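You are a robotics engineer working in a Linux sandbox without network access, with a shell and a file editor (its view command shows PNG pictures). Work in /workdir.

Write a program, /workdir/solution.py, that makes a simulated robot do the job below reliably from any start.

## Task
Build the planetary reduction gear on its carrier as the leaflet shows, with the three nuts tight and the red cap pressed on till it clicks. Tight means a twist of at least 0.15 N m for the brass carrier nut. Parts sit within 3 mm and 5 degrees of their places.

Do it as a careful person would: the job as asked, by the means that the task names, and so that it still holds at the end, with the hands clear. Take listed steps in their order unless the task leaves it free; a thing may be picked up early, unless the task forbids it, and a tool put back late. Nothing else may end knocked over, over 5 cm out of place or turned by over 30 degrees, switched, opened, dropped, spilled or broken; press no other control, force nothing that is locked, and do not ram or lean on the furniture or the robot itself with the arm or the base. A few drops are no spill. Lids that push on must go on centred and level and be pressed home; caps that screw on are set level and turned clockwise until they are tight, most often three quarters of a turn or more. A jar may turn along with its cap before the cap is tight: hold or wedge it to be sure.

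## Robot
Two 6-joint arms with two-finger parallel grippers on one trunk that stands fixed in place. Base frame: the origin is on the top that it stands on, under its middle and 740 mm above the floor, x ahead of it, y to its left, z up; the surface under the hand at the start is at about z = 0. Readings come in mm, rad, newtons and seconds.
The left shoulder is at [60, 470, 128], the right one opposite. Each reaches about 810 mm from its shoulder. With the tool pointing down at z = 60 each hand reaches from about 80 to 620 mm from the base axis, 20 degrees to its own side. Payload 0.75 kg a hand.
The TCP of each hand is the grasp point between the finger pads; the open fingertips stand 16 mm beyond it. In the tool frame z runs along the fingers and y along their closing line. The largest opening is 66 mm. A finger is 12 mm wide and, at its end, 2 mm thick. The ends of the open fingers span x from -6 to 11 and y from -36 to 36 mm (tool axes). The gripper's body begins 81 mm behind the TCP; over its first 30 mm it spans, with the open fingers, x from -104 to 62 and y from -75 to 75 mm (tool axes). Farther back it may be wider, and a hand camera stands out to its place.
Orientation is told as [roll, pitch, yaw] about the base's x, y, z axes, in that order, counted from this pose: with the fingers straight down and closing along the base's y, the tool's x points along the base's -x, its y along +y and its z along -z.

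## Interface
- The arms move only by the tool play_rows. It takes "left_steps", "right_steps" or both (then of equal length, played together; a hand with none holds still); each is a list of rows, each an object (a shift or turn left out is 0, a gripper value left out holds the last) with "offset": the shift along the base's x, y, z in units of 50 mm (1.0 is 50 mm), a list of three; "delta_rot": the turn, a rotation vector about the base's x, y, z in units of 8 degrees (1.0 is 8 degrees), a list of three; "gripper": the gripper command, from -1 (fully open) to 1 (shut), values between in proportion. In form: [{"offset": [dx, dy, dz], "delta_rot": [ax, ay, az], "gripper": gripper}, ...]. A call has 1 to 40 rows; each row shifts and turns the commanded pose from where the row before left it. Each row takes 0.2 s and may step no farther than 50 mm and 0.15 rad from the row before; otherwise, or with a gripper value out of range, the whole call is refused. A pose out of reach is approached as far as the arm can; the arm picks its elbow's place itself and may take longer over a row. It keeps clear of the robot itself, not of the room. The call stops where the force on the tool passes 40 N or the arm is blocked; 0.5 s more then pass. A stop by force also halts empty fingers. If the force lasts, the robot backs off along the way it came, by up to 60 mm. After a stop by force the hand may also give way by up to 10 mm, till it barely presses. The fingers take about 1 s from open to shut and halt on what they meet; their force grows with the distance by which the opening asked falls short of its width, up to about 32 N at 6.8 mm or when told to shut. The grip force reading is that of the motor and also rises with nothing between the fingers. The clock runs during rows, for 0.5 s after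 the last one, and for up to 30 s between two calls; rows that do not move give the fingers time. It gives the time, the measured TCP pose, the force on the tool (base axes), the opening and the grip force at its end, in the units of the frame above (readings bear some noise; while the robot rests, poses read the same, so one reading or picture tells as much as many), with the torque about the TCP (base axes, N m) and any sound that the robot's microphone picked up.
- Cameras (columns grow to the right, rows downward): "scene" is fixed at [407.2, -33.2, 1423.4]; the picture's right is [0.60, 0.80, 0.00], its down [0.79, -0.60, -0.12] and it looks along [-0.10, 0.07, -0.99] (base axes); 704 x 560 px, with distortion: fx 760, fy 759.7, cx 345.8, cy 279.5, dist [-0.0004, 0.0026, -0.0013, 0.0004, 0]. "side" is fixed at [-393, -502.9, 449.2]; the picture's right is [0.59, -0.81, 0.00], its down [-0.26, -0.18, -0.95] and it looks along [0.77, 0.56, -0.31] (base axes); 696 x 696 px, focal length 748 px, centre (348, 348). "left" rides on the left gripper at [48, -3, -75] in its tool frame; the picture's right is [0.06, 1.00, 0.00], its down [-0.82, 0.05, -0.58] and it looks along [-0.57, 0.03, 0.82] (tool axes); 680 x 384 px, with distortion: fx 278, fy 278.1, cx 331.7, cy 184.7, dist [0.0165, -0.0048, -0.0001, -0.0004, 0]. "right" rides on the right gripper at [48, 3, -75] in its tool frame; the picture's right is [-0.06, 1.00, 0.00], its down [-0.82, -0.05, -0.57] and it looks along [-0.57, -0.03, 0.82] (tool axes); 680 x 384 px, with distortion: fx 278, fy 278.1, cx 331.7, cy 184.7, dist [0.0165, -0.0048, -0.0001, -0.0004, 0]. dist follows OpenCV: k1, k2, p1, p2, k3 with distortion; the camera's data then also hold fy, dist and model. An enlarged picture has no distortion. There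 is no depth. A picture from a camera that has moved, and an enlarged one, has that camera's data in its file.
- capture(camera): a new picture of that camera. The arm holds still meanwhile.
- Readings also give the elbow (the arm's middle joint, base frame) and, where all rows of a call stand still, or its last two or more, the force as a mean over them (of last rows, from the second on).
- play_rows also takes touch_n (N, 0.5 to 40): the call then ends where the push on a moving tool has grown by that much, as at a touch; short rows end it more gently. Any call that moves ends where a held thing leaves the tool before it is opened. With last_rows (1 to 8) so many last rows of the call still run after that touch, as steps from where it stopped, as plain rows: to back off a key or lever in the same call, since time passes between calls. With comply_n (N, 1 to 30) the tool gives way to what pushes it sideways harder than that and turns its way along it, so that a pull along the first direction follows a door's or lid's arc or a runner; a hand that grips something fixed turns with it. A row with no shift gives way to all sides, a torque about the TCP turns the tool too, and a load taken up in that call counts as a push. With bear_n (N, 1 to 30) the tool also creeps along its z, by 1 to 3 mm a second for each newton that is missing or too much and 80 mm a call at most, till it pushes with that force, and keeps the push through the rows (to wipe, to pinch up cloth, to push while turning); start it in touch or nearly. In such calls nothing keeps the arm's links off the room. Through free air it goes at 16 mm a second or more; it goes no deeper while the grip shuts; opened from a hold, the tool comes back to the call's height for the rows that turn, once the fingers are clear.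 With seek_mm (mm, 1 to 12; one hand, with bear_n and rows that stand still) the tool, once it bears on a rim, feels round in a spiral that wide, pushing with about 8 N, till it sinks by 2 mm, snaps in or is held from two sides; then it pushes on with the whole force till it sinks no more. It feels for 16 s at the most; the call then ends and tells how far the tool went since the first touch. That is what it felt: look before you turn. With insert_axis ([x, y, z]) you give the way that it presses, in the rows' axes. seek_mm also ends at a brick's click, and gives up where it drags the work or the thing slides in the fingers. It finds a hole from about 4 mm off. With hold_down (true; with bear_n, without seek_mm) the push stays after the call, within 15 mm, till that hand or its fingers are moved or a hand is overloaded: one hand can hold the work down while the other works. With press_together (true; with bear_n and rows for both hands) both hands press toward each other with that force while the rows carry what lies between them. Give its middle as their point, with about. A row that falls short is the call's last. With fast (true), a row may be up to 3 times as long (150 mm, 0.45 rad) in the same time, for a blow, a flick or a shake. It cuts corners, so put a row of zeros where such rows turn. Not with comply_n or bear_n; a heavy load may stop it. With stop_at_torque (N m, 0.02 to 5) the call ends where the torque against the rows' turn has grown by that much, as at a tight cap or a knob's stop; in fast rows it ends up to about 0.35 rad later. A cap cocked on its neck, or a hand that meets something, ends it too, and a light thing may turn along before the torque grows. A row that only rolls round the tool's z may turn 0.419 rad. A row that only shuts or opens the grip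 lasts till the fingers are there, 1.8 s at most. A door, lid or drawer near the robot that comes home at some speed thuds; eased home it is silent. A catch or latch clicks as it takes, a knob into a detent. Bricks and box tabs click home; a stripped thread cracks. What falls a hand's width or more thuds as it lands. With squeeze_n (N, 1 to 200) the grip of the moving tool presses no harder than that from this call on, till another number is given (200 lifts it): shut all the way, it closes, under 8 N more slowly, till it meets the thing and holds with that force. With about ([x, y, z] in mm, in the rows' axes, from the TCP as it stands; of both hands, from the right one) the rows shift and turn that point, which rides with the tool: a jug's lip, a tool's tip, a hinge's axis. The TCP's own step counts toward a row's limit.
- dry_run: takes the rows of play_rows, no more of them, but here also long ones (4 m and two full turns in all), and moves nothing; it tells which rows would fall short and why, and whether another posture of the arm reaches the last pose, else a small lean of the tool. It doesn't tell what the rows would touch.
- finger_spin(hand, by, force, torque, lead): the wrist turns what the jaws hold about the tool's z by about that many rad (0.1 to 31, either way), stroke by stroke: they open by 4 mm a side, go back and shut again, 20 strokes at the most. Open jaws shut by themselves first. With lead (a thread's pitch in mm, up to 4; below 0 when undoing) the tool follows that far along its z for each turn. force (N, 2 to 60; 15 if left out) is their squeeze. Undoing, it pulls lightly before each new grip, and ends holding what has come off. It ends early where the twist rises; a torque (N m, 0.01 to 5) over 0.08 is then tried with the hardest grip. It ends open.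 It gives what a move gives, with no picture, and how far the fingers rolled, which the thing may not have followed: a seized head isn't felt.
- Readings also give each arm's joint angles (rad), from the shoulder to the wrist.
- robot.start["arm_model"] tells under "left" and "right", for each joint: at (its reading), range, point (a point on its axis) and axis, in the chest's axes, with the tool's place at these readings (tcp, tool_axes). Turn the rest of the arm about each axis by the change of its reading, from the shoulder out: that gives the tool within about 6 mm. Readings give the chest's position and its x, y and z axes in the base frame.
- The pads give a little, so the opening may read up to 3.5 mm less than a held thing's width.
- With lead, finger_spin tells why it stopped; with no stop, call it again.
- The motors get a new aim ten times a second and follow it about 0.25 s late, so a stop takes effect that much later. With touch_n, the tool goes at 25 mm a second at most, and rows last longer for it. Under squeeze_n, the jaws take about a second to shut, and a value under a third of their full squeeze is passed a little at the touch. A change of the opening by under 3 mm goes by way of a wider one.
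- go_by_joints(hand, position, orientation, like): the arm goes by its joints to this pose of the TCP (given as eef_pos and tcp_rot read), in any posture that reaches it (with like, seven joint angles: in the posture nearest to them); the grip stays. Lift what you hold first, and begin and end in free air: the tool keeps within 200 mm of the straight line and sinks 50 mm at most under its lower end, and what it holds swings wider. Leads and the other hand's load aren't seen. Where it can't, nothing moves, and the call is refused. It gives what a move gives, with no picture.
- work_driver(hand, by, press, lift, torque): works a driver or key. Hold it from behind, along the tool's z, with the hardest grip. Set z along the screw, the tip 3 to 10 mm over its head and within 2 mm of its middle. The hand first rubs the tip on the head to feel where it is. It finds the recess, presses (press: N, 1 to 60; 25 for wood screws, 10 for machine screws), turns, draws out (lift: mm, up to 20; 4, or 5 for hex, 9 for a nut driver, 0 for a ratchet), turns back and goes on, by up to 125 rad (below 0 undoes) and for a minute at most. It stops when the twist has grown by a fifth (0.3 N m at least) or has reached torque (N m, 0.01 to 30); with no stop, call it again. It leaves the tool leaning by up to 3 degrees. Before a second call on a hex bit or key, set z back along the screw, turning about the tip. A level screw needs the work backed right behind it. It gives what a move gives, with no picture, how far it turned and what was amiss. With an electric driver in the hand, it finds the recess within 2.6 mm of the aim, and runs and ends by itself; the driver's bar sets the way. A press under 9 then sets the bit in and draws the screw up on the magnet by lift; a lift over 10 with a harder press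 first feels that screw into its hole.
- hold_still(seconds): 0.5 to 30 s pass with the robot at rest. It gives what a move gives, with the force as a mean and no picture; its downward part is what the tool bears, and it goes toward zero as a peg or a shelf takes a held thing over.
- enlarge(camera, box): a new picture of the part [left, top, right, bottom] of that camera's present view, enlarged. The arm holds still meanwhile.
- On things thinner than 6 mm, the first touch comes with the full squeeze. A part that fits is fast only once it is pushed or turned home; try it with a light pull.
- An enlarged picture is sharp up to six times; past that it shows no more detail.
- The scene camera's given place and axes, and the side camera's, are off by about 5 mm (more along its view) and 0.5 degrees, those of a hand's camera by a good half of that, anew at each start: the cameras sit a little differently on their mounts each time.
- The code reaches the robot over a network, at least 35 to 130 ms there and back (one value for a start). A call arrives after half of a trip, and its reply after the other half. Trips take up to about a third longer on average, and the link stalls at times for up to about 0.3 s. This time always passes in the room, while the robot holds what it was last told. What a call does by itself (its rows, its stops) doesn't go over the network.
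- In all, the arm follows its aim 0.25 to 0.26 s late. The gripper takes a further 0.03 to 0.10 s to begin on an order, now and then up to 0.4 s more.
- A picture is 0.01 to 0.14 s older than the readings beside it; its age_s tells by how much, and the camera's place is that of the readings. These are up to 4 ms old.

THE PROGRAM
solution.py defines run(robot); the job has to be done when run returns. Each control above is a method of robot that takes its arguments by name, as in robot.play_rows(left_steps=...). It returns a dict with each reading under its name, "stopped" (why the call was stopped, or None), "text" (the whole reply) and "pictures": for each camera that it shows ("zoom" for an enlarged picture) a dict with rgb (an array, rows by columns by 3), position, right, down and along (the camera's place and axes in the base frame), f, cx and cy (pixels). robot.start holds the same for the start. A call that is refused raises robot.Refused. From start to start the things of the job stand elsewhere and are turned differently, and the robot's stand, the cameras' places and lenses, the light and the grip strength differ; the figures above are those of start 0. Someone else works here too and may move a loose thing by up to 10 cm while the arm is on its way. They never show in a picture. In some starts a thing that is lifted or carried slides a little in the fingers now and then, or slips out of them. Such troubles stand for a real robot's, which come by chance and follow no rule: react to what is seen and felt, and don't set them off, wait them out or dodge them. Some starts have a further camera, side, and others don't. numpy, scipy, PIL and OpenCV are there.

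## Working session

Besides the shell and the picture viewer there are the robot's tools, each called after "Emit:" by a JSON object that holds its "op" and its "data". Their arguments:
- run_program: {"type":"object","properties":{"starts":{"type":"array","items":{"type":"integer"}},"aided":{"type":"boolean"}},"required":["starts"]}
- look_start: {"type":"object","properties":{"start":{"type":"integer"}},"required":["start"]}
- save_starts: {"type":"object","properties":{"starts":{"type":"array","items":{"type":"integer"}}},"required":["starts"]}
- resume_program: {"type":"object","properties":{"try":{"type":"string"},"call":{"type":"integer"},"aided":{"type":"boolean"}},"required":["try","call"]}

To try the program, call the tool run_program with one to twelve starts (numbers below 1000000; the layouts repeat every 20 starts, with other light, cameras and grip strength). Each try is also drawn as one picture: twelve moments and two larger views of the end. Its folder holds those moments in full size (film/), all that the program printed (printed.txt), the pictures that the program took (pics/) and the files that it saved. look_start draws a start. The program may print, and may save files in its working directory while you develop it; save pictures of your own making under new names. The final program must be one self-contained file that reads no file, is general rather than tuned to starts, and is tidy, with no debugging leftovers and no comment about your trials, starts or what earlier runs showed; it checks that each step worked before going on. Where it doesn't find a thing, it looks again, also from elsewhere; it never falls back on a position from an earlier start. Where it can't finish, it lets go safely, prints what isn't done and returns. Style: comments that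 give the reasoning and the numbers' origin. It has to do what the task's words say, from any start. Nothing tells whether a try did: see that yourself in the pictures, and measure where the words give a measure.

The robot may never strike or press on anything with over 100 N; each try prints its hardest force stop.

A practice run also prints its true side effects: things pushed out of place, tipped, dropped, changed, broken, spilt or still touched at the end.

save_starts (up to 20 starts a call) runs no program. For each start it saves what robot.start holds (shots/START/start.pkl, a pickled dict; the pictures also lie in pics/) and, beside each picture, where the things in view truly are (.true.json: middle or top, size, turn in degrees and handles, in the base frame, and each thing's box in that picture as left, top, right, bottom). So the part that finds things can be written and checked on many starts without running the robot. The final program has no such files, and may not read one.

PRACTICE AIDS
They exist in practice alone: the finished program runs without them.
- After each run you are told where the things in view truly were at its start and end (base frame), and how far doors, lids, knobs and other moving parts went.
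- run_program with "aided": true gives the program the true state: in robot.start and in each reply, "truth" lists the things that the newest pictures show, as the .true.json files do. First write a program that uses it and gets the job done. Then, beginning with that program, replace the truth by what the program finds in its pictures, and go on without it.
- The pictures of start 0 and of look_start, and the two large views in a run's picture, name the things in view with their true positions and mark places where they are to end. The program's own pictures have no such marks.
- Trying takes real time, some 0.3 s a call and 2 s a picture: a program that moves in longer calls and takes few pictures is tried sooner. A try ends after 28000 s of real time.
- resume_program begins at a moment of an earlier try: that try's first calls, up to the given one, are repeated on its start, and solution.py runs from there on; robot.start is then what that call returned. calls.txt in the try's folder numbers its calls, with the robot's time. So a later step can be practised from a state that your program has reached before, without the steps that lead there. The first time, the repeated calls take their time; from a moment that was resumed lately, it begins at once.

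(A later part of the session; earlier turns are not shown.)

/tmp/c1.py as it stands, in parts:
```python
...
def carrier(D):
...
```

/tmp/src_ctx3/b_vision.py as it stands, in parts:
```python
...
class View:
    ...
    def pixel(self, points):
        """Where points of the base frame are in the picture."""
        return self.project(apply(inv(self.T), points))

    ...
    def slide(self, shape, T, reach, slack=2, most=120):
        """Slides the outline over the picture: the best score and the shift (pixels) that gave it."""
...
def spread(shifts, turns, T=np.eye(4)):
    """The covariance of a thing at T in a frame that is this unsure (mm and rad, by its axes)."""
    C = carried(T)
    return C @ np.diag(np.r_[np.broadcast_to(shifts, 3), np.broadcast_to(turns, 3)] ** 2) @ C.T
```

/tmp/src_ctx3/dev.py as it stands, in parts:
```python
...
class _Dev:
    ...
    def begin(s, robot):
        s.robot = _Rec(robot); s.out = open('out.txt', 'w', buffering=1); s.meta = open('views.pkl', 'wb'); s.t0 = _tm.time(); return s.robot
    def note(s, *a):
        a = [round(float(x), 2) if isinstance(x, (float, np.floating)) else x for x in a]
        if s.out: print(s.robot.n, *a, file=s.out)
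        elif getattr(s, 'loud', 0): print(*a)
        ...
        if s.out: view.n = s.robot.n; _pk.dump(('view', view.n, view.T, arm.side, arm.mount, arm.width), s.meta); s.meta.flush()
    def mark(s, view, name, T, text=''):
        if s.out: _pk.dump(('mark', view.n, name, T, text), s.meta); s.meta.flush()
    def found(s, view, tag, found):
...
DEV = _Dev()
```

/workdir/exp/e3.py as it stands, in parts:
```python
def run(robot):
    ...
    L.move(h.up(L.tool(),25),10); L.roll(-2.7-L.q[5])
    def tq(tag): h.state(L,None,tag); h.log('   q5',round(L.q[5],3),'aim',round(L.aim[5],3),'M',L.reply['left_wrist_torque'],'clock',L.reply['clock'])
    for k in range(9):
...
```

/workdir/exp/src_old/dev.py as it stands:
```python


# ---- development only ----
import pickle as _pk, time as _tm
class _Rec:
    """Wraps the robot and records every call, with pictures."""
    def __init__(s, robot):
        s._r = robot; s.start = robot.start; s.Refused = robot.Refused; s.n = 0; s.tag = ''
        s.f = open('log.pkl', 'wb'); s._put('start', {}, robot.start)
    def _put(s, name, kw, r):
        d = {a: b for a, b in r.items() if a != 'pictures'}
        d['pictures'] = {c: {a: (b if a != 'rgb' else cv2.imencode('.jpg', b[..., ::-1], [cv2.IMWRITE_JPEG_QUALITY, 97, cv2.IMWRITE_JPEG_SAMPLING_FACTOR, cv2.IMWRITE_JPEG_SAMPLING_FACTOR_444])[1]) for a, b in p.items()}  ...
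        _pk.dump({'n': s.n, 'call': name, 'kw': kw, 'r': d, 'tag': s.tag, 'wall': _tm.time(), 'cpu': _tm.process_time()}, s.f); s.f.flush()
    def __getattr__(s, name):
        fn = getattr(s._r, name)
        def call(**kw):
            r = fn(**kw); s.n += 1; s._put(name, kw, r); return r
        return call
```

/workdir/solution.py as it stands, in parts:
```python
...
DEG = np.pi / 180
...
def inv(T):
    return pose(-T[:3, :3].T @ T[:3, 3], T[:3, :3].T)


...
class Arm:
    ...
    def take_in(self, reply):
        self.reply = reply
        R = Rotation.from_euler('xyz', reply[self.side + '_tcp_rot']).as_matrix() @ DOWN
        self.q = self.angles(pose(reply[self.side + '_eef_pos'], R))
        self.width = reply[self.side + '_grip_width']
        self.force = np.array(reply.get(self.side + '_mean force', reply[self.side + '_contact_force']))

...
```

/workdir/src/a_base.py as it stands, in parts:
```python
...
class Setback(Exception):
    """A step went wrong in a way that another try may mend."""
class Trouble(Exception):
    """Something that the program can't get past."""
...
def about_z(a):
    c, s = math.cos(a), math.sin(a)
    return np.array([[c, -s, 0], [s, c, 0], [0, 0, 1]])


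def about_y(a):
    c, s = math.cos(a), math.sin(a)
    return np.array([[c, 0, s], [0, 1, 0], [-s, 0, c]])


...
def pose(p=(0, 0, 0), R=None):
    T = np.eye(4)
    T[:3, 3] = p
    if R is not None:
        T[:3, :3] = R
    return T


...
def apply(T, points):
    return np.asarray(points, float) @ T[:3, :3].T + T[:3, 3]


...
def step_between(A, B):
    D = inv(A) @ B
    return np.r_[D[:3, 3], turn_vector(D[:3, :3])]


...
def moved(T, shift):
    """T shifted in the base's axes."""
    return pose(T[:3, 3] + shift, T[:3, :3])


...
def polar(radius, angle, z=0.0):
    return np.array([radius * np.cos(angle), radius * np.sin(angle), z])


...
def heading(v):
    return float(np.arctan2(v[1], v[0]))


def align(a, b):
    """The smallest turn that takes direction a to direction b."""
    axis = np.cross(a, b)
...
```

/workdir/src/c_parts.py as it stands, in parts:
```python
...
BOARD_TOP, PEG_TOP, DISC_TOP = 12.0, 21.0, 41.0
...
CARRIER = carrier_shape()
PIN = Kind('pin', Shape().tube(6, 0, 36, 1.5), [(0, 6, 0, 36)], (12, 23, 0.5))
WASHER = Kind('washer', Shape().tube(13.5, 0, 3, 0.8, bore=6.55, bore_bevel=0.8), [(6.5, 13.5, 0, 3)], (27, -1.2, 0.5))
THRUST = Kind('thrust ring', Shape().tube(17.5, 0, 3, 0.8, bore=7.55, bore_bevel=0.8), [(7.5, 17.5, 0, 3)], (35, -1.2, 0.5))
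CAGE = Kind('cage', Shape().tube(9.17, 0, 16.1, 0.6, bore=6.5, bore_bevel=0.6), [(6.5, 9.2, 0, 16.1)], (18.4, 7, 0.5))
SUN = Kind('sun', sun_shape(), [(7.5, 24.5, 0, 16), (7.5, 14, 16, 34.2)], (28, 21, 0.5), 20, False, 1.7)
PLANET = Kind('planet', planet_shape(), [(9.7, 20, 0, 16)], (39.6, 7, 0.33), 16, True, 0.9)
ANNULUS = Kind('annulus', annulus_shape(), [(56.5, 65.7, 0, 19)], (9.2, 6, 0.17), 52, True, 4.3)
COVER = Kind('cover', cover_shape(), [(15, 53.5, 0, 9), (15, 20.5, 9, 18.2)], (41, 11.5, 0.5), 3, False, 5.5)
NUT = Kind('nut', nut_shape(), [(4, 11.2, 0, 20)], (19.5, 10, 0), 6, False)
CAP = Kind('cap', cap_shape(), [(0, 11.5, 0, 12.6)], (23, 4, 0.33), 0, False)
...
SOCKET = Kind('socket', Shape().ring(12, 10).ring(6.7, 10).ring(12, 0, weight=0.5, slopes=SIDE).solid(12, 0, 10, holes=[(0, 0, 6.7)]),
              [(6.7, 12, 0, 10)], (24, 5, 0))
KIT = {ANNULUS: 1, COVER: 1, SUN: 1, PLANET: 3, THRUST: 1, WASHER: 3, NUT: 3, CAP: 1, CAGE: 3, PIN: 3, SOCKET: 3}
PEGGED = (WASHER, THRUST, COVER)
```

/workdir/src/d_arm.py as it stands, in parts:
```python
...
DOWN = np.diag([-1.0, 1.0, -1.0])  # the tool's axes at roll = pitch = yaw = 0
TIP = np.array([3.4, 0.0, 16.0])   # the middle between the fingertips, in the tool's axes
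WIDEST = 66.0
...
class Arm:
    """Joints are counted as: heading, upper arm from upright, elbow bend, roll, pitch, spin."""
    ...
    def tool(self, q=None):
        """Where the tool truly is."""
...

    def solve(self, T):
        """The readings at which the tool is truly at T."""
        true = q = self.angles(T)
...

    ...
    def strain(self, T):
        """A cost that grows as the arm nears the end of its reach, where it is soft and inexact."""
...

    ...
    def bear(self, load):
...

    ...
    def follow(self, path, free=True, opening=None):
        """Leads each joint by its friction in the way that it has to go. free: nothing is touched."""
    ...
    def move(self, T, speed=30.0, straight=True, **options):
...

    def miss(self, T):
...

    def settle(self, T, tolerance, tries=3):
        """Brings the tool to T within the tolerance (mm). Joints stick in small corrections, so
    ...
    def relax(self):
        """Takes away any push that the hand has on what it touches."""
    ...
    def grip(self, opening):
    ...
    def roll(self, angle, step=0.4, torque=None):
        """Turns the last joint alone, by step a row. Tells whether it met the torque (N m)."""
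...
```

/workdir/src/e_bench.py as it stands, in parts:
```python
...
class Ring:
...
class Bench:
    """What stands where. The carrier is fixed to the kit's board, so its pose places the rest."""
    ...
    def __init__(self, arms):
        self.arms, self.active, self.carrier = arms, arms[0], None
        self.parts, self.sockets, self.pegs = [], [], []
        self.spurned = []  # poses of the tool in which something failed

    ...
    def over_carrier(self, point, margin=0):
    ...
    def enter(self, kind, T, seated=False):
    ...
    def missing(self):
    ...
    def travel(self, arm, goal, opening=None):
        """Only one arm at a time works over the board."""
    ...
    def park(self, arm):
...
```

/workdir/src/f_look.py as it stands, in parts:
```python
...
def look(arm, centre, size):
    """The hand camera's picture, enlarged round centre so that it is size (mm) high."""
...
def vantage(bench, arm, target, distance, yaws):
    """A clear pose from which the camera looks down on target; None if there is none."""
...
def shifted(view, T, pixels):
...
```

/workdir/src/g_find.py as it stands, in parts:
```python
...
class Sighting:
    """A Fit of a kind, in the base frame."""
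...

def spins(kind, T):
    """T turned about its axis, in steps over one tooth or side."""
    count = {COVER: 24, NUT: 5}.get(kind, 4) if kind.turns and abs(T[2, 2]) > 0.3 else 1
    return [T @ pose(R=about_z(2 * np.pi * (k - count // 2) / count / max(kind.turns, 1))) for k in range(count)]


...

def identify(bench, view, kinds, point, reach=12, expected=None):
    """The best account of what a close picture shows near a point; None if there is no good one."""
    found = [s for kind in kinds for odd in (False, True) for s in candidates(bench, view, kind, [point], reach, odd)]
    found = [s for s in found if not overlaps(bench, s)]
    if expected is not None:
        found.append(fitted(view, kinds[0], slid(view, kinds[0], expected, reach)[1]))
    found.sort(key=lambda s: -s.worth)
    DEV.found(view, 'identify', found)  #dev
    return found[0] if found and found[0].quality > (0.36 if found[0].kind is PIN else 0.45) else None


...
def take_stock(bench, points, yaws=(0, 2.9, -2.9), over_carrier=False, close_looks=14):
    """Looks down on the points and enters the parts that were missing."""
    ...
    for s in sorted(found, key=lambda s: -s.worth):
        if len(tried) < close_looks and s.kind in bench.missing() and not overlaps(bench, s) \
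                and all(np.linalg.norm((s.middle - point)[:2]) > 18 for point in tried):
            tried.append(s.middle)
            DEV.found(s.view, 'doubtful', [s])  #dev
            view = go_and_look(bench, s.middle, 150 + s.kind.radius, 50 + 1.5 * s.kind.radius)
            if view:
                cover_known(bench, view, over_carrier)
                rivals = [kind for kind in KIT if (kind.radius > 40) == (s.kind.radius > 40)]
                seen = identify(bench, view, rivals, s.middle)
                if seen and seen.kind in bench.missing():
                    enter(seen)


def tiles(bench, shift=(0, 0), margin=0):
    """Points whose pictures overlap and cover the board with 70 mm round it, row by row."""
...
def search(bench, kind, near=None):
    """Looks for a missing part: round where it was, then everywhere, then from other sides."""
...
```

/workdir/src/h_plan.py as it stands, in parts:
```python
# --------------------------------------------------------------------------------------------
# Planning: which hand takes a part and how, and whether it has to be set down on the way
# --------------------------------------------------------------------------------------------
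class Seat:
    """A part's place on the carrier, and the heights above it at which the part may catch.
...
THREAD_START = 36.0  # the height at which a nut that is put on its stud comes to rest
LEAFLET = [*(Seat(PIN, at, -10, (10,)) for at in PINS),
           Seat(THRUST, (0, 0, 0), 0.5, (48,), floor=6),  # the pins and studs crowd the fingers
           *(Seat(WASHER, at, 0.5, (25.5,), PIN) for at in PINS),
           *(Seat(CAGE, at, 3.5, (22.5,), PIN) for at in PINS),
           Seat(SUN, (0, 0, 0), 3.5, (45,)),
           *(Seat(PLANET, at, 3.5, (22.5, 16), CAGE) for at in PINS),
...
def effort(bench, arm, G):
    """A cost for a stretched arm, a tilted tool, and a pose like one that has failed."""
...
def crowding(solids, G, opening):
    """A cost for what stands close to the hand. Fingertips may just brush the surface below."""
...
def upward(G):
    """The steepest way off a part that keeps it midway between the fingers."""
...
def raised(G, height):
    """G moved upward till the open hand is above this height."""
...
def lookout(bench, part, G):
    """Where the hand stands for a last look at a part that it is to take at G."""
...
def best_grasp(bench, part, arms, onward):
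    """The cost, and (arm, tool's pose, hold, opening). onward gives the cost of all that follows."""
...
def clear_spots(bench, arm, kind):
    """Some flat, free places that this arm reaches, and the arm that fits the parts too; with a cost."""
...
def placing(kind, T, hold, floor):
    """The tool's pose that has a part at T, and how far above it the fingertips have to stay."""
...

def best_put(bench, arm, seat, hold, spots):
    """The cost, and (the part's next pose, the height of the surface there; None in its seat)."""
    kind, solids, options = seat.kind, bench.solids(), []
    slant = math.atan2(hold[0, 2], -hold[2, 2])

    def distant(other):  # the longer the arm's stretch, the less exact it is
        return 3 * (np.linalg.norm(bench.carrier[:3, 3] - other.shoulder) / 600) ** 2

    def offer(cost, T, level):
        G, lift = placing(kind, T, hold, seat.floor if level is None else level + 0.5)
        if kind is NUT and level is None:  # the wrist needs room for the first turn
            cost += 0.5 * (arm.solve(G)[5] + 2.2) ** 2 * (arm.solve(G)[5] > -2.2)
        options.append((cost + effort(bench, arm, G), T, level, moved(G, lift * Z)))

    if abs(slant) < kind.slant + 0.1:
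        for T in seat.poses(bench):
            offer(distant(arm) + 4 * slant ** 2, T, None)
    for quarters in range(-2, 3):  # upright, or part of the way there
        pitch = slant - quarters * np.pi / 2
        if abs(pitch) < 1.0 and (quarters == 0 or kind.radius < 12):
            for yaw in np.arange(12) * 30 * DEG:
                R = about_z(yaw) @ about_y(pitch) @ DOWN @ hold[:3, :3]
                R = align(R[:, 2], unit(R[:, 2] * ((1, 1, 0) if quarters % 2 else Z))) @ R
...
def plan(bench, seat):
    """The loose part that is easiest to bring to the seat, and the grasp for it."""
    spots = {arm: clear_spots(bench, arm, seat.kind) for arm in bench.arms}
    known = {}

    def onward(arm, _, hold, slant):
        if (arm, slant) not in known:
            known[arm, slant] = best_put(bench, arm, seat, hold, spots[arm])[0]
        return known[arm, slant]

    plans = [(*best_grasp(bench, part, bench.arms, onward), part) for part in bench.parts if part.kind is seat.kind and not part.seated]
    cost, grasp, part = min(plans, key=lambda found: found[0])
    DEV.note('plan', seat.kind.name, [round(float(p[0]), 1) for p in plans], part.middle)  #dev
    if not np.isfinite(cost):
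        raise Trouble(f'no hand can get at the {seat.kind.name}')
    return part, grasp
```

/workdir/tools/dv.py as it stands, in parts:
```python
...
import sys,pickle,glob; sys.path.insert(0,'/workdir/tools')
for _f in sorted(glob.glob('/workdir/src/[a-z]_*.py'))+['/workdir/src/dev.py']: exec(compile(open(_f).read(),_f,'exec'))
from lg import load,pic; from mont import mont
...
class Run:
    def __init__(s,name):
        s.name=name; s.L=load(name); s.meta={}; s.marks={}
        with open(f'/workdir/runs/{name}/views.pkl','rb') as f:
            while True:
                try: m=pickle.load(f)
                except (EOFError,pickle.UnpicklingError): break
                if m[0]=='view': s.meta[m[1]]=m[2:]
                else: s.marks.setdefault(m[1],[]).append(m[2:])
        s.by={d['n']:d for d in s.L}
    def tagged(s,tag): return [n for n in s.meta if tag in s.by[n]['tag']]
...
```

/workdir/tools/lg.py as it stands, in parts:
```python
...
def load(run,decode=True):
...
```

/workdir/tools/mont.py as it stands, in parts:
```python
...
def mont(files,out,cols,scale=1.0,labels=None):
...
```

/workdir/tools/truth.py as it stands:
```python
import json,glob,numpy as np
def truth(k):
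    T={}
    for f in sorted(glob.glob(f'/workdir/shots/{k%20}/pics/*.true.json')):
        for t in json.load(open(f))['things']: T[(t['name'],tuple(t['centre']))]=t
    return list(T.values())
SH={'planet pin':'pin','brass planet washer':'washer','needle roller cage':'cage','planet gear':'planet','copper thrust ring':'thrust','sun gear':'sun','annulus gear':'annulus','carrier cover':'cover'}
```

```bash
cd /workdir && cat > src/i_work.py <<'E'


# --------------------------------------------------------------------------------------------
# Handwork: taking, setting down, fitting, tightening and pressing, each with its check
# --------------------------------------------------------------------------------------------

def hide(view, bench, arm=None, but=None):
    """Tells a picture what of the assembly, and of this arm's load, can hide a thing from it."""
    things = [(part.kind.shape, part.T) for part in bench.seated() if part is not but]
    things += [(CARRIER, bench.carrier)] * int(but is not CARRIER)
    view.hiders = [(shape, inv(view.T) @ T) for shape, T in things]
    if arm and arm.held:
        view.hiders.append((arm.held.shape, inv(arm.mount) @ arm.hold))


def on_axis(view, kind, T, height=0.2, tilt=0.005):
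    """Fits a part that sits on a pin, stud or shaft at about T."""
    doubt = spread((0.6, 0.6, height), (tilt, tilt, 0.1))
    fits = [view.fit(kind.shape, inv(view.T) @ spun, doubt, 5 + 30 * tilt) for spun in spins(kind, T)]
    return Sighting(kind, view, max(fits, key=lambda fit: fit.score))


def look_at_carrier(bench, arm, centre, size):
    """A picture that is placed by the carrier in it, and what takes the true frame to the arm's own.
    The gears that show in it are measured anew, as fitting one part may turn the others."""
    view = look(arm, centre, size)
    hide(view, bench, arm, CARRIER)
    fit = view.fit(CARRIER, inv(view.T) @ bench.carrier, spread(0.6, 0.0015), 4)
    drift = view.T @ fit.T @ inv(bench.carrier) if fit.score > 0.3 else np.eye(4)
    DEV.note('  carrier', 'v%d' % view.n, fit.score, fit.share, step_between(bench.carrier, view.T @ fit.T) * (1, 1, 1, 57, 57, 57)); DEV.mark(view, 'carrier', view.T @ fit.T, '%.2f' % fit.score)  #dev
    view.T = inv(drift) @ view.T
    DEV.anchor(view)  #dev
    for gear in bench.seated(SUN, PLANET) if not bench.seated(ANNULUS) else []:
        hide(view, bench, arm, gear)
        seen = on_axis(view, gear.kind, gear.T)
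        DEV.note('  gear', gear.kind.name, seen.score, seen.share, step_between(gear.T, seen.T) * (1, 1, 1, 57, 57, 57))  #dev
        if seen.score > 0.45 and seen.share > 0.3:
            gear.T = pose((*seen.T[:2, 3], gear.T[2, 3]), about_z(heading(seen.T[:, 0])))
            DEV.mark(view, gear.kind.name, gear.T)  #dev
    hide(view, bench, arm)
    return view, drift


def check_hold(bench, arm):
    """Measures how the part sits in the fingers; it may have slid, or swung between them."""
    kind = arm.held
    if arm.width < kind.width - 6:
        raise Setback(f'the {kind.name} is not in the fingers')
    view = look(arm, apply(arm.tool() @ arm.hold, kind.middle), 26 + max(2 * kind.radius, kind.height))
    hide(view, bench)
    fits = []
    for swing in (0, 0.25, -0.25, 0.5, -0.5):
        from_tips = pose(R=about_y(swing)) @ pose(-TIP) @ arm.hold
        doubt = spread((2.5, 1, 2.5), (0.03, 0.1, 0.03), from_tips) + spread(0, (0, 0, 0.1))
        tries = []
        for T in spins(kind, inv(arm.mount) @ pose(TIP) @ from_tips, True):
            score, shift = view.slide(kind.shape, T, 7 * view.f / T[2, 3], 3)
            tries.append((score, shifted(view, T, shift)))
        for _, T in sorted(tries, key=lambda t: -t[0])[:3]:
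            fit = view.fit(kind.shape, view.fit(kind.shape, T, doubt, 8).T, doubt, 4)
            fits.append((fit.score - 0.1 * abs(swing), fit))
        score, fit = max(fits, key=lambda found: found[0])
        if score > 0.55:
            break
    DEV.note('  hold', 'v%d' % view.n, kind.name, fit.score, fit.weakest, len(fits), step_between(arm.hold, arm.mount @ fit.T) * (1, 1, 1, 57, 57, 57)); DEV.mark(view, kind.name, view.T @ fit.T, 'hold %.2f' % fit.score)  #dev
    if score > 0.3:
        arm.hold = arm.mount @ fit.T


def pick_up(bench, part, arm, G, hold):
    """Takes a loose part, if a last look finds it much as it was planned."""
    kind = part.kind
    bench.travel(arm, lookout(bench, part, G), WIDEST)
    view = look(arm, part.middle, 40 + max(2 * kind.radius, kind.height))
    bench.parts.remove(part)
    hide(view, bench)
    seen = identify(bench, view, [kind], part.middle, expected=part.T)
    if seen is None or seen.quality < 0.55:
        seen = identify(bench, view, [kind] + rivals(kind), part.middle, expected=part.T)
    if seen is None or seen.kind is not kind:
        bench.lost.append((kind, part.middle))
        raise Setback(f'the {kind.name} is no longer where it was')
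    part = bench.enter(kind, seen.T)

    def change(_, other, other_hold, slant):
        step, alike = step_between(G, other), other_hold[:3, 2] @ hold[:3, 2] > 0.995
        return 8 * step[3:] @ step[3:] if alike and np.linalg.norm(step[3:]) < 0.45 and np.linalg.norm(step[:3]) < 25 else np.inf

    cost, grasp = best_grasp(bench, part, [arm], change)
    if grasp is None:
        raise Setback(f'the {kind.name} lies otherwise than it seemed')
    _, G, hold, opening = grasp
    DEV.note('grasp', arm.side, kind.name, cost, opening, 'tilt', math.acos(-G[2, 2]) / DEG, 'slant', math.atan2(hold[0, 2], -hold[2, 2]) / DEG, arm.solve(G))  #dev
    above = moved(G, upward(G) * (arm.tool()[2, 3] - G[2, 3] - 5) / upward(G)[2])
    try:
        arm.move(above, 15, opening=opening)
        arm.move(moved(G, 8 * upward(G)), 12)
        arm.settle(G, 1.2, 2)
        arm.grip(0)
        DEV.note('  shut', arm.width, arm.miss(G))  #dev
        if not -6 < arm.width - kind.width < 3:
            raise Setback(f'the fingers did not close on the {kind.name}')
    except Setback:
        bench.spurned.append(G)
        raise
    bench.parts.remove(part)
    if kind in PEGGED and abs(part.T[2, 3] - PEG_TOP) < 3:
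        bench.pegs.append(Ring(part.T, 0, 0.72 * kind.radius, BOARD_TOP - PEG_TOP, 0))
    # Closing centres the part between the fingers, whatever the arm's own error is.
    error = inv(arm.tool()) @ G
    arm.held, arm.hold = kind, moved(error, -apply(error, TIP)[1] * Y) @ hold
    arm.bear(kind.weight)
    arm.move(moved(arm.tool(), 16 * upward(G)), 8)


def let_go(bench, arm):
    """Opens the fingers, no wider than they have to, and rises clear."""
    width = arm.held.width if arm.held else arm.width
    arm.relax()
    arm.grip(min(width + 6, WIDEST))
    arm.held = None
    rise(bench, arm)


def rise(bench, arm):
    G = arm.tool()
    top = raised(G, DISC_TOP + 54 if bench.over_carrier(G[:3, 3], 25) else 54)
    if top[2, 3] > G[2, 3] + 1:
        arm.move(moved(G, (top[2, 3] - G[2, 3]) / upward(G)[2] * upward(G)), 12)


def set_down(bench, arm, T, level):
    """Leaves the part on a clear spot, for another grasp or the other hand."""
    kind = arm.held
    G, lift = placing(kind, T, arm.hold, level + 0.5)
    try:
        bench.travel(arm, moved(G, (lift + 14) * Z))
        check_hold(bench, arm)
        axis = arm.tool()[:3, :3] @ arm.hold[:3, 2]
        T = pose(T[:3, 3], align(axis, T[:3, 2]) @ arm.tool()[:3, :3] @ arm.hold[:3, :3])
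        planned, (G, lift) = G, placing(kind, T, arm.hold, level + 0.5)
        if np.linalg.norm(step_between(planned, G)[3:]) > 0.2:
            raise Setback(f'the {kind.name} has swung in the fingers')
        arm.move(moved(G, (lift + 5) * Z), 8)
        arm.move(moved(G, (lift or -1.2) * Z), 4, free=False)
        DEV.note('set down', arm.side, T[:3, 3], T[:3, 2], lift, arm.miss(G))  #dev
        if arm.miss(G)[2] > lift + 3:
            raise Setback(f'something is under the {kind.name}')
    except Setback:
        bench.spurned.append(G)
        raise
    bench.enter(kind, moved(T, arm.miss(G) * (1, 1, 0)))
    let_go(bench, arm)


def wiggle(arm, G, size):
    """Two small circles, with a twist to and fro that lets teeth and holes find each other."""
    T, path = G @ arm.hold, []
    for angle in np.linspace(0, 4 * np.pi, 17)[1:]:
        reach = size * min(angle / np.pi, (4 * np.pi - angle) / 1.5, 1)
        twist = 1.3 * reach / arm.held.radius * math.sin(1.5 * angle) * (arm.held in (PLANET, ANNULUS, COVER))
        path.append(arm.solve(moved(T, polar(reach, angle)) @ pose(R=about_z(twist)) @ inv(arm.hold)))
    arm.follow(path, free=False)


def lower(arm, G, catches, lift):
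    """Lets the part down in stages that end just past each place where it may catch. The arm
    gives by 1 mm to the newton, so a part that catches is only touched. Tells whether it got down."""
    end = lift or -1.2
    stages = [height - 3.5 for height in catches]
    stages += list(np.linspace(stages[-1], end, int((stages[-1] - end) / 12) + 2)[1:])
    for stage in stages:
        for size in (0, 2, 3, 4):
            if size:
                wiggle(arm, moved(G, (arm.miss(G)[2] - 3.5) * Z), size)
            arm.move(moved(G, stage * Z), 5, free=False)
            DEV.note('  stage', stage, size, arm.miss(moved(G, stage * Z)))  #dev
            if arm.miss(G)[2] < max(stage, 0) + 2:
                break
        else:
            return False
    return True


def insert(bench, arm, seat, T):
    """Brings the part in the hand into its seat and lets go."""
    kind, catch = seat.kind, seat.catches[0]
    planned = T @ inv(arm.hold)
    bench.travel(arm, moved(planned, (catch + 11) * Z))
    DEV.note('insert', arm.side, kind.name, 'tilt', math.acos(-planned[2, 2]) / DEG, arm.q, arm.miss(moved(planned, (catch + 11) * Z)))  #dev
    for _ in range(3):
        check_hold(bench, arm)
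        _, drift = look_at_carrier(bench, arm, (bench.carrier[:3, 3] + T[:3, 3]) / 2 + 20 * Z, 120)
        T = min(seat.poses(bench), key=lambda other: np.linalg.norm(step_between(planned @ arm.hold, other)[3:]))
        G, lift = placing(kind, drift @ T, arm.hold, seat.floor)
        if np.linalg.norm(step_between(planned, G)[3:]) > 0.25 or not np.isfinite(arm.strain(G)):
            raise Setback(f'the {kind.name} has turned in the fingers')
        arm.settle(moved(G, (catch + 3.5) * Z), 0.7)
        home = lower(arm, G, seat.catches, lift)
        if home and kind in (SUN, PLANET, ANNULUS, COVER):  # these can tip in the fingers if they catch
            check_hold(bench, arm)
            off = step_between(drift @ T, arm.tool() @ arm.hold)
            home = off[2] + np.hypot(*off[3:5]) * kind.radius / 2 < 3.5
            DEV.note('  home', home, off * (1, 1, 1, 57, 57, 57))  #dev
        if home:
            return T
        arm.move(moved(G, (catch + 11) * Z), 6)
    bench.spurned.append(planned)
    raise Setback(f'the {kind.name} does not go into its place')


def confirm(bench, arm, seat, T):
    """Enters a part that has left the fingers over its seat: as seated only if it is seen to be."""
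    kind = seat.kind
    view, _ = look_at_carrier(bench, arm, apply(T, kind.middle), 80 + 1.3 * kind.radius)
    found = [on_axis(view, kind, T, 2, 0.03)]
    if found[0].score < 0.55:
        found += [on_axis(view, kind, moved(T, height * Z), 2, 0.12) for height in np.arange(3, seat.catches[0] + 5, 4)]
    seen = max(found, key=lambda s: s.score - 0.12 * (s is not found[0]))
    off = step_between(T, seen.T)
    DEV.note('confirm', 'v%d' % view.n, kind.name, seen.score, seen.share, len(found), off * (1, 1, 1, 57, 57, 57)); DEV.mark(view, kind.name, seen.T, 'seated %.2f' % seen.score)  #dev
    if seen.score < 0.28:
        bench.lost.append((kind, T[:3, 3]))
        raise Setback(f'the {kind.name} is not in its place')
    if off[2] > 3 or np.hypot(*off[3:5]) > 6 * DEG:
        bench.enter(kind, seen.T)
        raise Setback(f'the {kind.name} has stuck on its way down')
    seen = on_axis(view, kind, T)
    return bench.enter(kind, pose((*seen.T[:2, 3], T[2, 3]), about_z(heading(seen.T[:, 0]))), True)


PITCH = 1.25     # of the studs' thread
NUT_SEAT = 28.6  # the cover's top face, over the disc
TWIST = 0.25     # N m: well over the 0.15 that is asked, and less than makes the fingers walk off


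def turn_nut(arm, gap):
    """One stroke, as far as the wrist goes; slowly where the nut may meet the cover, which is gap
    (mm) below it. Gives the angle that it turned before the twist rose; None if that didn't happen."""
    start, room = arm.q[5], 2.75 - arm.q[5]
    quick = float(np.clip((gap - 0.8) / PITCH * 2 * np.pi, 0, room))
    arm.bear(-2)
    arm.follow([arm.q], free=False)
    met = quick > 0.3 and arm.roll(quick, 0.4, TWIST)
    if not met and 2.75 - arm.q[5] > 0.3:
        met = arm.roll(min(2.75 - arm.q[5], 3.9), 0.1, TWIST)
    DEV.note('  stroke', gap, quick, met, arm.q[5] - start, arm.reply[arm.side + '_wrist_torque'], arm.width, arm.tool()[:3, 3])  #dev
    arm.held = None
    arm.relax()
    arm.grip(31)
    return arm.q[5] - start if met else None


def tighten(bench, arm, nut):
    """Runs a nut down stroke by stroke. It is tight when it sits on the cover and a fresh grip
    meets the full twist at once."""
    def grasp(height):
        choices = [pose(nut.T[:3, 3] + (height + TIP[2]) * Z, about_z(heading(nut.T[:, 0]) + k * 60 * DEG) @ DOWN) for k in range(6)]
        return min(choices, key=lambda G: abs(arm.solve(G)[5] + 2.35))

    if np.linalg.norm(arm.miss(grasp(11))) > 8:
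        bench.travel(arm, raised(grasp(11), DISC_TOP + 62), 31)
    for _ in range(16):
        arm.roll(arm.solve(grasp(11))[5] - arm.q[5])
        view = look(arm, nut.middle, 48)
        hide(view, bench, but=nut)
        seen = on_axis(view, NUT, nut.T, 1, 0.01)
        DEV.note('  nut', 'v%d' % view.n, seen.score, apply(inv(bench.carrier), seen.T[:3, 3])); DEV.mark(view, 'nut', seen.T, '%.2f' % seen.score)  #dev
        if seen.score < 0.3:
            raise Setback('the nut is not to be seen on its stud')
        nut.T = pose(seen.T[:3, 3], about_z(heading(seen.T[:, 0])))
        arm.move(grasp(11), 8, False)
        if np.linalg.norm(arm.miss(grasp(11))[:2]) > 1.2:
            arm.settle(grasp(11), 1.2, 2)
        arm.grip(0)
        gap = nut.T[2, 3] - DISC_TOP - NUT_SEAT
        start = arm.q[5]
        turned = turn_nut(arm, gap)
        nut.T = pose(nut.T[:3, 3] - min((arm.q[5] - start) * PITCH / 2 / np.pi, max(gap, 0)) * Z, about_z(start - arm.q[5]) @ nut.T[:3, :3])
        if turned is not None and turned < 0.8 and gap < 1.5:
            rise(bench, arm)
            return
    raise Trouble('a nut does not get tight')


def press_home(bench, arm, cap):
    """Presses on the cap with shut fingers, a little harder each time, till it clicks."""
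    solids = bench.solids(without=cap)
    top = apply(cap.T, CAP.height * Z)
    poses = [pose(top - R @ TIP, R) for R in (about_z(k * 30 * DEG) @ DOWN for k in range(12))]
    G = min(poses, key=lambda G: effort(bench, arm, G) + crowding(solids, G, 0) + abs(arm.solve(G)[5] - arm.q[5]))
    arm.grip(0)
    bench.travel(arm, moved(G, 10 * Z))
    arm.settle(moved(G, 3 * Z), 1.5, 2)
    arm.move(moved(G, -1.5 * Z), 4, free=False)
    touch = arm.solve(G)
    for force in (8, 14, 19, 24, 29):  # it clicks at about 14 N
        arm.bear(-force)
        arm.follow([touch] * 2, free=False)
        DEV.note('  press', force, arm.miss(G), arm.reply[arm.side + '_contact_force'], arm.heard)  #dev
        if clicked(arm):
            break
    arm.relax()
    rise(bench, arm)
    if not clicked(arm):
        raise Setback('the cap has not clicked')


def clicked(arm):
    return 'snap' in arm.heard or 'click' in arm.heard
E
cat > src/j_job.py <<'E'


# --------------------------------------------------------------------------------------------
# The job, step by step as on the leaflet
# --------------------------------------------------------------------------------------------

def recover(bench):
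    """After a setback: gets the hand clear, and finds what has fallen or been moved."""
    arm = bench.active
    if arm.held and arm.width < arm.held.width - 6:
        bench.lost.append((arm.held, apply(arm.tool(), TIP)))
        arm.held = None
    if arm.held:
        arm.bear(arm.held.weight)
        rise(bench, arm)
    else:
        let_go(bench, arm)
    while bench.lost and not arm.held:
        kind, near = bench.lost.pop()
        search(bench, kind, near)


def persist(bench, step, *arguments, tries=6):
    """Does a step, and after each setback tries it again."""
    for attempt in range(tries):
        try:
            if attempt:
                recover(bench)
            return step(bench, *arguments)
        except Setback as setback:
            print(f'Setback: {setback}')
            DEV.note('SETBACK', setback)  #dev
            last = setback
    raise Trouble(last)


def fit_part(bench, seat):
    """Brings a part to its seat, by way of as many spots as it needs; gives the arm and the part."""
    kind, arm = seat.kind, bench.active
    for _ in range(6):
        if not arm.held:
            if not any(part.kind is kind and not part.seated for part in bench.parts):
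                search(bench, kind)
            part, (arm, G, hold, _) = plan(bench, seat)
            pick_up(bench, part, arm, G, hold)
        _, put = best_put(bench, arm, seat, arm.hold, clear_spots(bench, arm, kind))
        if put is None:
            raise Trouble(f'there is nowhere to put the {kind.name}')
        T, level = put
        if level is not None:
            set_down(bench, arm, T, level)
            continue
        arm.heard = ''
        try:
            T = insert(bench, arm, seat, T)
        except Setback:
            # A part that slips out right over its seat may well have slid home.
            if arm.width > kind.width - 6 or np.linalg.norm(((arm.tool() @ arm.hold) - T)[:2, 3]) > 5:
                raise
            arm.held = None
        else:
            if kind is NUT:  # a first turn, while it is held level, starts it on the thread
                turn_nut(arm, THREAD_START - NUT_SEAT)
        let_go(bench, arm)
        return arm, confirm(bench, arm, seat, T)
    raise Setback(f'the {kind.name} cannot be turned upright')


def view_gears(bench):
    """A free view of all three planets, which the annulus has to meet at once."""
    centre = bench.carrier[:3, 3] + 20 * Z
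    arm = bench.fitter
    T = vantage(bench, arm, centre, 190, (0, -0.8, 0.8))
    if T is not None:
        bench.travel(arm, T, WIDEST)
        look_at_carrier(bench, arm, centre, 135)


def check_kit(bench):
    take_stock(bench, tiles(bench))
    for kind in bench.missing():
        if kind is not SOCKET:
            search(bench, kind)
            break


def build(bench, done):
    for seat in LEAFLET[len(done):]:
        DEV.step(bench, done)  #dev
        if seat.kind is ANNULUS:
            persist(bench, view_gears)
        arm, part = persist(bench, fit_part, seat, tries=10)
        if seat.kind is NUT:
            persist(bench, tighten, arm, part)
        if seat.kind is CAP and not clicked(arm):
            persist(bench, press_home, arm, part, tries=3)
        done.append(seat)


def clear_hands(bench):
    """Puts down whatever is still held, and takes both arms out of the way."""
    arm = bench.active
    if arm.held:
        seat = Seat(arm.held, (0, 0, 0), 0, ())
        _, put = best_put(bench, arm, seat, arm.hold, clear_spots(bench, arm, arm.held), False)
        if put:
            set_down(bench, arm, *put)
    for arm in bench.arms:
        bench.park(arm)


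def run(robot):
    robot = DEV.begin(robot)  #dev
    bench, done = Bench([Arm(robot, side) for side in ('left', 'right')]), []
    try:
        persist(bench, get_bearings, tries=2)
        persist(bench, check_kit, tries=3)
        build(bench, done)
        print('The gear is built: the three nuts are tight and the cap has clicked.')
    except Trouble as trouble:
        print(f'Stopped: {trouble}. Not done: ' + ', '.join(seat.kind.name for seat in LEAFLET[len(done):]))
    try:
        persist(bench, clear_hands, tries=3)
    except Trouble as trouble:
        print(f'The hands are not clear: {trouble}')
    DEV.end()  #dev
E
python - <<'E'
def sub(f,a,b,n=1):
    s=open(f).read(); assert s.count(a)>=1,(f,a); open(f,'w').write(s.replace(a,b) if n==0 else s.replace(a,b,n))
f='src/h_plan.py'
sub(f,'def best_put(bench, arm, seat, hold, spots):','def best_put(bench, arm, seat, hold, spots, fit=True):')
sub(f,'if abs(slant) < kind.slant + 0.1:','if fit and abs(slant) < kind.slant + 0.1:')
sub(f,'''    cost, grasp, part = min(plans,''','''    if not plans:
        raise Trouble(f'no {seat.kind.name} is to be found')
    cost, grasp, part = min(plans,''')
f='src/e_bench.py'
sub(f,'''        self.spurned = []''','''        self.lost = []     # kinds of parts that have gone, and from where
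        self.spurned = []''')
f='src/g_find.py'
sub(f,'''def spins(kind, T):''','''def spins(kind, T, always=False):''')
sub(f,'if kind.turns and abs(T[2, 2]) > 0.3 else 1','if kind.turns and (always or abs(T[2, 2]) > 0.3) else 1')
sub(f,'''                rivals = [kind for kind in KIT if (kind.radius > 40) == (s.kind.radius > 40)]
                seen = identify(bench, view, rivals, s.middle)''','''                seen = identify(bench, view, [s.kind] + rivals(s.kind), s.middle)''')
sub(f,'''def identify(''','''def rivals(kind):
    """The other kinds that a part could be taken for."""
    return [other for other in KIT if other is not kind and (other.radius > 40) == (kind.radius > 40)]


def identify(''')
f='src/dev.py'
sub(f,'''    def mark(s''','''    def anchor(s, view):
        if s.out: _pk.dump(('anchor', view.n, view.T), s.meta)
    def step(s, bench, done):
        s.note('==== step', len(done), LEAFLET[len(done)].kind.name, 'clock', s.robot.clock, 'wall', round(_tm.time() - s.t0), 'cpu', round(_tm.process_time()))
        s.robot.tag = '%d %s' % (len(done), LEAFLET[len(done)].kind.name)
        P = lambda L: [(p.kind.name, p.T, p.seated) for p in L]
        arms = [{k: v for k, v in a.__dict__.items() if k not in ('robot', 'reply', 'held')} for a in bench.arms]
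        _pk.dump(dict(n=s.robot.n, done=len(done), arms=arms, carrier=bench.carrier, parts=P(bench.parts), sockets=P(bench.sockets), pegs=[r.__dict__ for r in bench.pegs], active=bench.arms.index(bench.active)), open('state%02d.pkl' % len(done), 'wb'))
    def restore(s, robot, path):
        st = _pk.load(open(path, 'rb')); K = {k.name: k for k in KIT}; arms = []
        for d in st['arms']:
            a = Arm.__new__(Arm); a.__dict__.update(d); a.robot = robot; a.held = None; arms.append(a)
        b = Bench(arms); b.carrier = st['carrier']; b.active = arms[st['active']]
        for name, T, seated in st['parts'] + st['sockets']: b.enter(K[name], T, seated)
        for d in st['pegs']: r = Ring.__new__(Ring); r.__dict__.update(d); b.pegs.append(r)
        return b, LEAFLET[:st['done']]
    def end(s):
        s.note('==== end clock', s.robot.clock, 'wall', round(_tm.time() - s.t0), 'cpu', round(_tm.process_time())); print('calls', s.robot.n, 'clock', s.robot.clock, 'wall', round(_tm.time() - s.t0))
    def mark(s''')
sub(f,"if s.out: _pk.dump(('mark', view.n, name, T, text), s.meta)","if s.out: _pk.dump(('mark', view.n, name, inv(view.T) @ T, text), s.meta)")
sub('tools/dv.py',"else: s.marks","elif m[0]=='mark': s.marks")
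E
tools/build.sh
cat > /tmp/t2.py <<'E'
exec(open('/workdir/tools/dv.py').read())
import time; from truth import truth,SH
DEV.loud=0
import json
def bench_for(k):
    b=Run('012_start0').bench(); th=truth(k)
    cov=[t for t in th if t['name']=='carrier cover'][0]['centre']
    b.carrier=pose((cov[0]-153+8,cov[1]+160,41))
    K={'pin':PIN,'washer':WASHER,'cage':CAGE,'planet':PLANET,'thrust':THRUST,'sun':SUN,'annulus':ANNULUS,'cover':COVER}
    for t in th:
        kind=K[SH[t['name']]]; c=np.array(t['centre'])+(8,0,0); tilt=t['tilt']*DEG
        R=about_z(t['yaw']*DEG)@about_y(tilt) if tilt>1.3 or tilt<.03 else about_z(np.pi if abs(c[1]-b.carrier[1,3])<360 else np.pi/2)@about_y(tilt)
        b.enter(kind,pose(c-R@kind.middle,R))
    for p in ((250,-150),(330,-215),(420,-200)): b.enter(NUT,pose((p[0]+cov[0]-403,p[1]+cov[1]+35,12)))
    b.enter(CAP,pose((200+cov[0]-403,-215,12+12.6),DOWN))
    return b
for k in map(int,sys.argv[1:]):
    b=bench_for(k); print('layout',k); t0=time.time()
    for seat in LEAFLET:
        line=''
        for it in range(5):
            t=time.time()
            try: part,(arm,G,hold,op)=plan(b,seat)
            except Trouble as e: line+=' TROUBLE '+str(e); break
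            cr=crowding(b.solids(without=part),G,op)
            b.parts.remove(part)
            if part.kind in PEGGED and abs(part.T[2,3]-21)<3: b.pegs.append(Ring(part.T,0,.72*part.kind.radius,-9,0))
            c,(T,level)=best_put(b,arm,seat,hold,clear_spots(b,arm,seat.kind)); G2,lift=placing(seat.kind,T,hold,seat.floor if level is None else level+.5)
            line+=' | %s %s t%d b%d cr%.1f st%.1f -> %s t%d cr%.1f st%.1f (%.1fs)'%(arm.side[0],np.round(part.middle).astype(int),math.acos(-G[2,2])/DEG,math.atan2(hold[0,2],-hold[2,2])/DEG,cr,arm.strain(G),'SEAT' if level is None else np.round(T[:3,3]).astype(int),math.acos(min(1,-G2[2,2]))/DEG,crowding(b.solids(),moved(G2,lift*Z),seat.kind.width+6),arm.strain(G2),time.time()-t)
            b.enter(seat.kind,T,level is None)
            if level is None: break
        print('%-7s'%seat.kind.name[:7],line)
    print(time.time()-t0)
E
python /tmp/t2.py 0 1
```

```text
2084 solution.py
layout 0
pin      | l [192 -14  30] t0 b0 cr0.0 st0.1 -> SEAT t0 cr0.0 st0.0 (0.6s)
pin      | r [ 384 -178   30] t0 b0 cr0.0 st0.0 -> [198   5  12] t0 cr0.0 st0.1 (0.3s) | l [198   5  30] t0 b0 cr0.0 st0.0 -> SEAT t0 cr0.1 st0.0 (0.7s)
pin      | r [ 508 -156   18] t8 b9 cr0.0 st0.1 -> SEAT t8 cr0.0 st0.3 (0.3s)
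thrust   | l [428  85  23] t0 b0 cr0.1 st0.1 -> SEAT t0 cr1.8 st0.0 (0.7s)
washer   | l [303  -5  23] t8 b9 cr0.1 st0.1 -> SEAT t8 cr1.7 st0.0 (1.0s)
washer   | l [303 -63  23] t18 b-18 cr0.1 st0.1 -> SEAT t18 cr1.7 st0.2 (1.1s)
washer   | l [ 303 -121   23] t18 b18 cr0.1 st0.6 -> SEAT t18 cr1.6 st0.0 (1.0s)
cage     | l [379  94  20] t0 b0 cr0.1 st0.1 -> SEAT t0 cr0.4 st0.0 (15.7s)
cage     | l [201 386  20] t8 b9 cr0.2 st0.2 -> SEAT t8 cr0.5 st0.0 (16.0s)
cage     TROUBLE no hand can get at the cage
sun      | l [428 175  29] t0 b0 cr0.0 st0.0 -> SEAT t0 cr0.1 st0.0 (0.6s)
planet   | l [300 381  20] t8 b9 cr0.2 st0.1 -> SEAT t8 cr0.4 st0.0 (0.3s)
planet   | l [298 464  20] t18 b-18 cr0.2 st0.1 -> SEAT t18 cr0.4 st0.2 (0.3s)
planet   | l [225 461  20] t8 b9 cr0.2 st0.1 -> SEAT t8 cr0.2 st0.0 (0.3s)
annulus  | l [405 330  22] t8 b9 cr0.2 st0.0 -> SEAT t8 cr2.2 st0.0 (0.4s)
cover    | l [411 -35  30] t18 b-18 cr0.0 st0.2 -> SEAT t18 cr0.3 st0.0 (0.2s)
nut      | r [ 250 -150   22] t0 b0 cr0.0 st0.0 -> [198   5  12] t0 cr0.0 st0.1 (0.4s) | l [198   5  22] t0 b0 cr0.0 st0.1 -> SEAT t0 cr0.1 st0.0 (0.5s)
nut      | r [ 420 -200   22] t0 b0 cr0.0 st0.0 -> [198   5  12] t0 cr0.0 st0.1 (0.3s) | l [198   5  22] t0 b0 cr0.0 st0.1 -> SEAT t0 cr0.1 st0.0 (0.4s)
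nut      | r [ 330 -215   22] t0 b0 cr0.0 st0.0 -> [198   5  12] t0 cr0.0 st0.1 (0.3s) | l [198   5  22] t0 b0 cr0.0 st0.1 -> SEAT t0 cr0.1 st0.0 (0.5s)
cap      | r [ 200 -215   18] t36 b-144 cr0.6 st0.0 -> [203   2  23] t54 cr0.1 st0.1 (50.8s) | l [198   5  23] t45 b45 cr0.1 st0.1 -> [438 365  12] t45 cr1.0 st0.0 (15.6s) | l [438 365  18] t0 b0 cr0.4 st0.0 -> SEAT t0 cr0.5 st0.0 (0.8s)
124.7238495349884
layout 1
pin      | l [243 258  30] t0 b0 cr0.0 st0.0 -> SEAT t0 cr0.0 st0.0 (18.3s)
pin      | r [ 295 -214   30] t0 b0 cr0.3 st0.0 -> [168  -5   0] t0 cr0.0 st0.0 (17.8s) | l [168  -5  18] t0 b0 cr0.0 st0.1 -> SEAT t0 cr0.1 st0.0 (19.6s)
pin      | r [ 487 -314    6] t36 b54 cr1.8 st0.8 -> [248 -45  12] t54 cr0.0 st0.2 (17.8s) | l [248 -45  30] t0 b0 cr0.0 st0.2 -> SEAT t0 cr0.0 st0.0 (0.8s)
thrust   | l [478  35  23] t18 b18 cr0.1 st0.2 -> SEAT t18 cr1.6 st0.0 (0.8s)
washer   | l [353 -55  23] t8 b9 cr0.1 st0.4 -> SEAT t8 cr1.7 st0.1 (1.1s)
washer   | l [ 353 -113   23] t26 b26 cr0.1 st0.2 -> SEAT t26 cr1.7 st0.3 (1.0s)
washer   | r [ 353 -171   23] t18 b-18 cr0.1 st0.0 -> SEAT t18 cr1.7 st0.1 (0.8s)
cage     | l [353 218  20] t0 b0 cr0.1 st0.0 -> SEAT t0 cr0.4 st0.0 (0.7s)
cage     | l [471 189  20] t0 b0 cr0.1 st0.1 -> SEAT t0 cr0.5 st0.0 (0.7s)
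cage     | l [193 264   8] t0 b0 cr0.1 st0.1 -> SEAT t0 cr0.4 st0.0 (0.7s)
sun      | l [478 125  29] t0 b0 cr0.0 st0.1 -> SEAT t0 cr0.1 st0.0 (0.6s)
planet   | l [289 183  20] t8 b9 cr0.2 st0.0 -> SEAT t8 cr0.3 st0.1 (0.4s)
planet   | l [268 308  20] t8 b-9 cr0.2 st0.0 -> SEAT t8 cr0.7 st0.0 (0.4s)
planet   | l [207 160   8] t8 b9 cr0.2 st0.1 -> SEAT t8 cr0.8 st0.1 (0.4s)
annulus  | l [403 393  22] t8 b9 cr0.2 st0.0 -> SEAT t8 cr2.2 st0.0 (0.4s)
cover    | r [461 -85  30] t18 b-18 cr0.0 st0.1 -> SEAT t18 cr0.3 st0.5 (0.2s)
nut      | r [ 380 -265   22] t0 b0 cr0.0 st0.0 -> [168  -5   0] t0 cr0.0 st0.1 (0.3s) | l [168  -5  10] t0 b0 cr0.0 st0.1 -> SEAT t0 cr0.1 st0.0 (0.5s)
nut      | r [ 300 -200   22] t0 b0 cr0.0 st0.0 -> [168  -5   0] t0 cr0.0 st0.1 (0.3s) | l [168  -5  10] t0 b0 cr0.0 st0.1 -> SEAT t0 cr0.1 st0.0 (0.5s)
nut      | r [ 470 -250   22] t0 b0 cr0.0 st0.0 -> [168  -5   0] t0 cr0.0 st0.1 (0.3s) | l [168  -5  10] t0 b0 cr0.0 st0.1 -> SEAT t0 cr0.1 st0.1 (0.5s)
cap      | r [ 250 -215   18] t36 b-144 cr0.6 st0.0 -> [253 -48  23] t54 cr0.2 st0.1 (55.7s) | l [248 -45  23] t45 b45 cr0.1 st0.1 -> [368 195  12] t45 cr1.0 st0.0 (18.1s) | l [368 195  18] t0 b0 cr0.4 st0.0 -> SEAT t0 cr0.5 st0.0 (0.8s)
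159.33775091171265
```

```bash
cd /workdir && python - <<'E'
exec(open('/workdir/tools/dv.py').read())
from truth import truth,SH
for k in range(20):
    for t in truth(k):
        if t['tilt']>60: print(k,t['name'],t['centre'],t['size'],t['yaw'],t['tilt'])
ims=[]
for name,p in (('012_start0',(160,251,9)),('012_start19',(212,-35,6)),('012_start9',(203,93,6)),('012_start9',(455,-258,6))):
    R=Run(name); V=[R.view(n) for n in R.tagged('survey')]
    v=min(V,key=lambda v:np.linalg.norm(v.pixel(np.array(p,float))-v.size/2)); u,w=v.pixel(np.array(p,float)).astype(int)
    ims.append(cv2.resize(v.rgb[max(w-70,0):w+70,max(u-100,0):u+100],None,fx=3,fy=3,interpolation=cv2.INTER_CUBIC))
mont(ims,'view/a.png',2,1)
E
```

```text
0 needle roller cage [154.0, 251.0, 9.0] [18.0, 18.0, 16.0] -92.0 90
1 planet pin [479.0, -314.0, 6.0] [12.0, 12.0, 36.0] 179.0 90
2 planet pin [206.0, -90.0, 6.0] [12.0, 12.0, 36.0] 70.0 90
6 planet pin [204.0, -230.0, 6.0] [12.0, 12.0, 36.0] 88.0 90
9 planet pin [450.0, -258.0, 6.0] [12.0, 12.0, 36.0] 177.0 90
9 planet pin [197.0, 93.0, 6.0] [12.0, 12.0, 36.0] -83.0 90
11 planet pin [190.0, 66.0, 6.0] [12.0, 12.0, 36.0] 89.0 90
11 needle roller cage [211.0, 316.0, 9.0] [18.0, 18.0, 16.0] 90.0 90
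14 planet pin [208.0, 134.0, 6.0] [12.0, 12.0, 36.0] -132.0 90
19 planet pin [206.0, -35.0, 6.0] [12.0, 12.0, 36.0] 103.0 90
```

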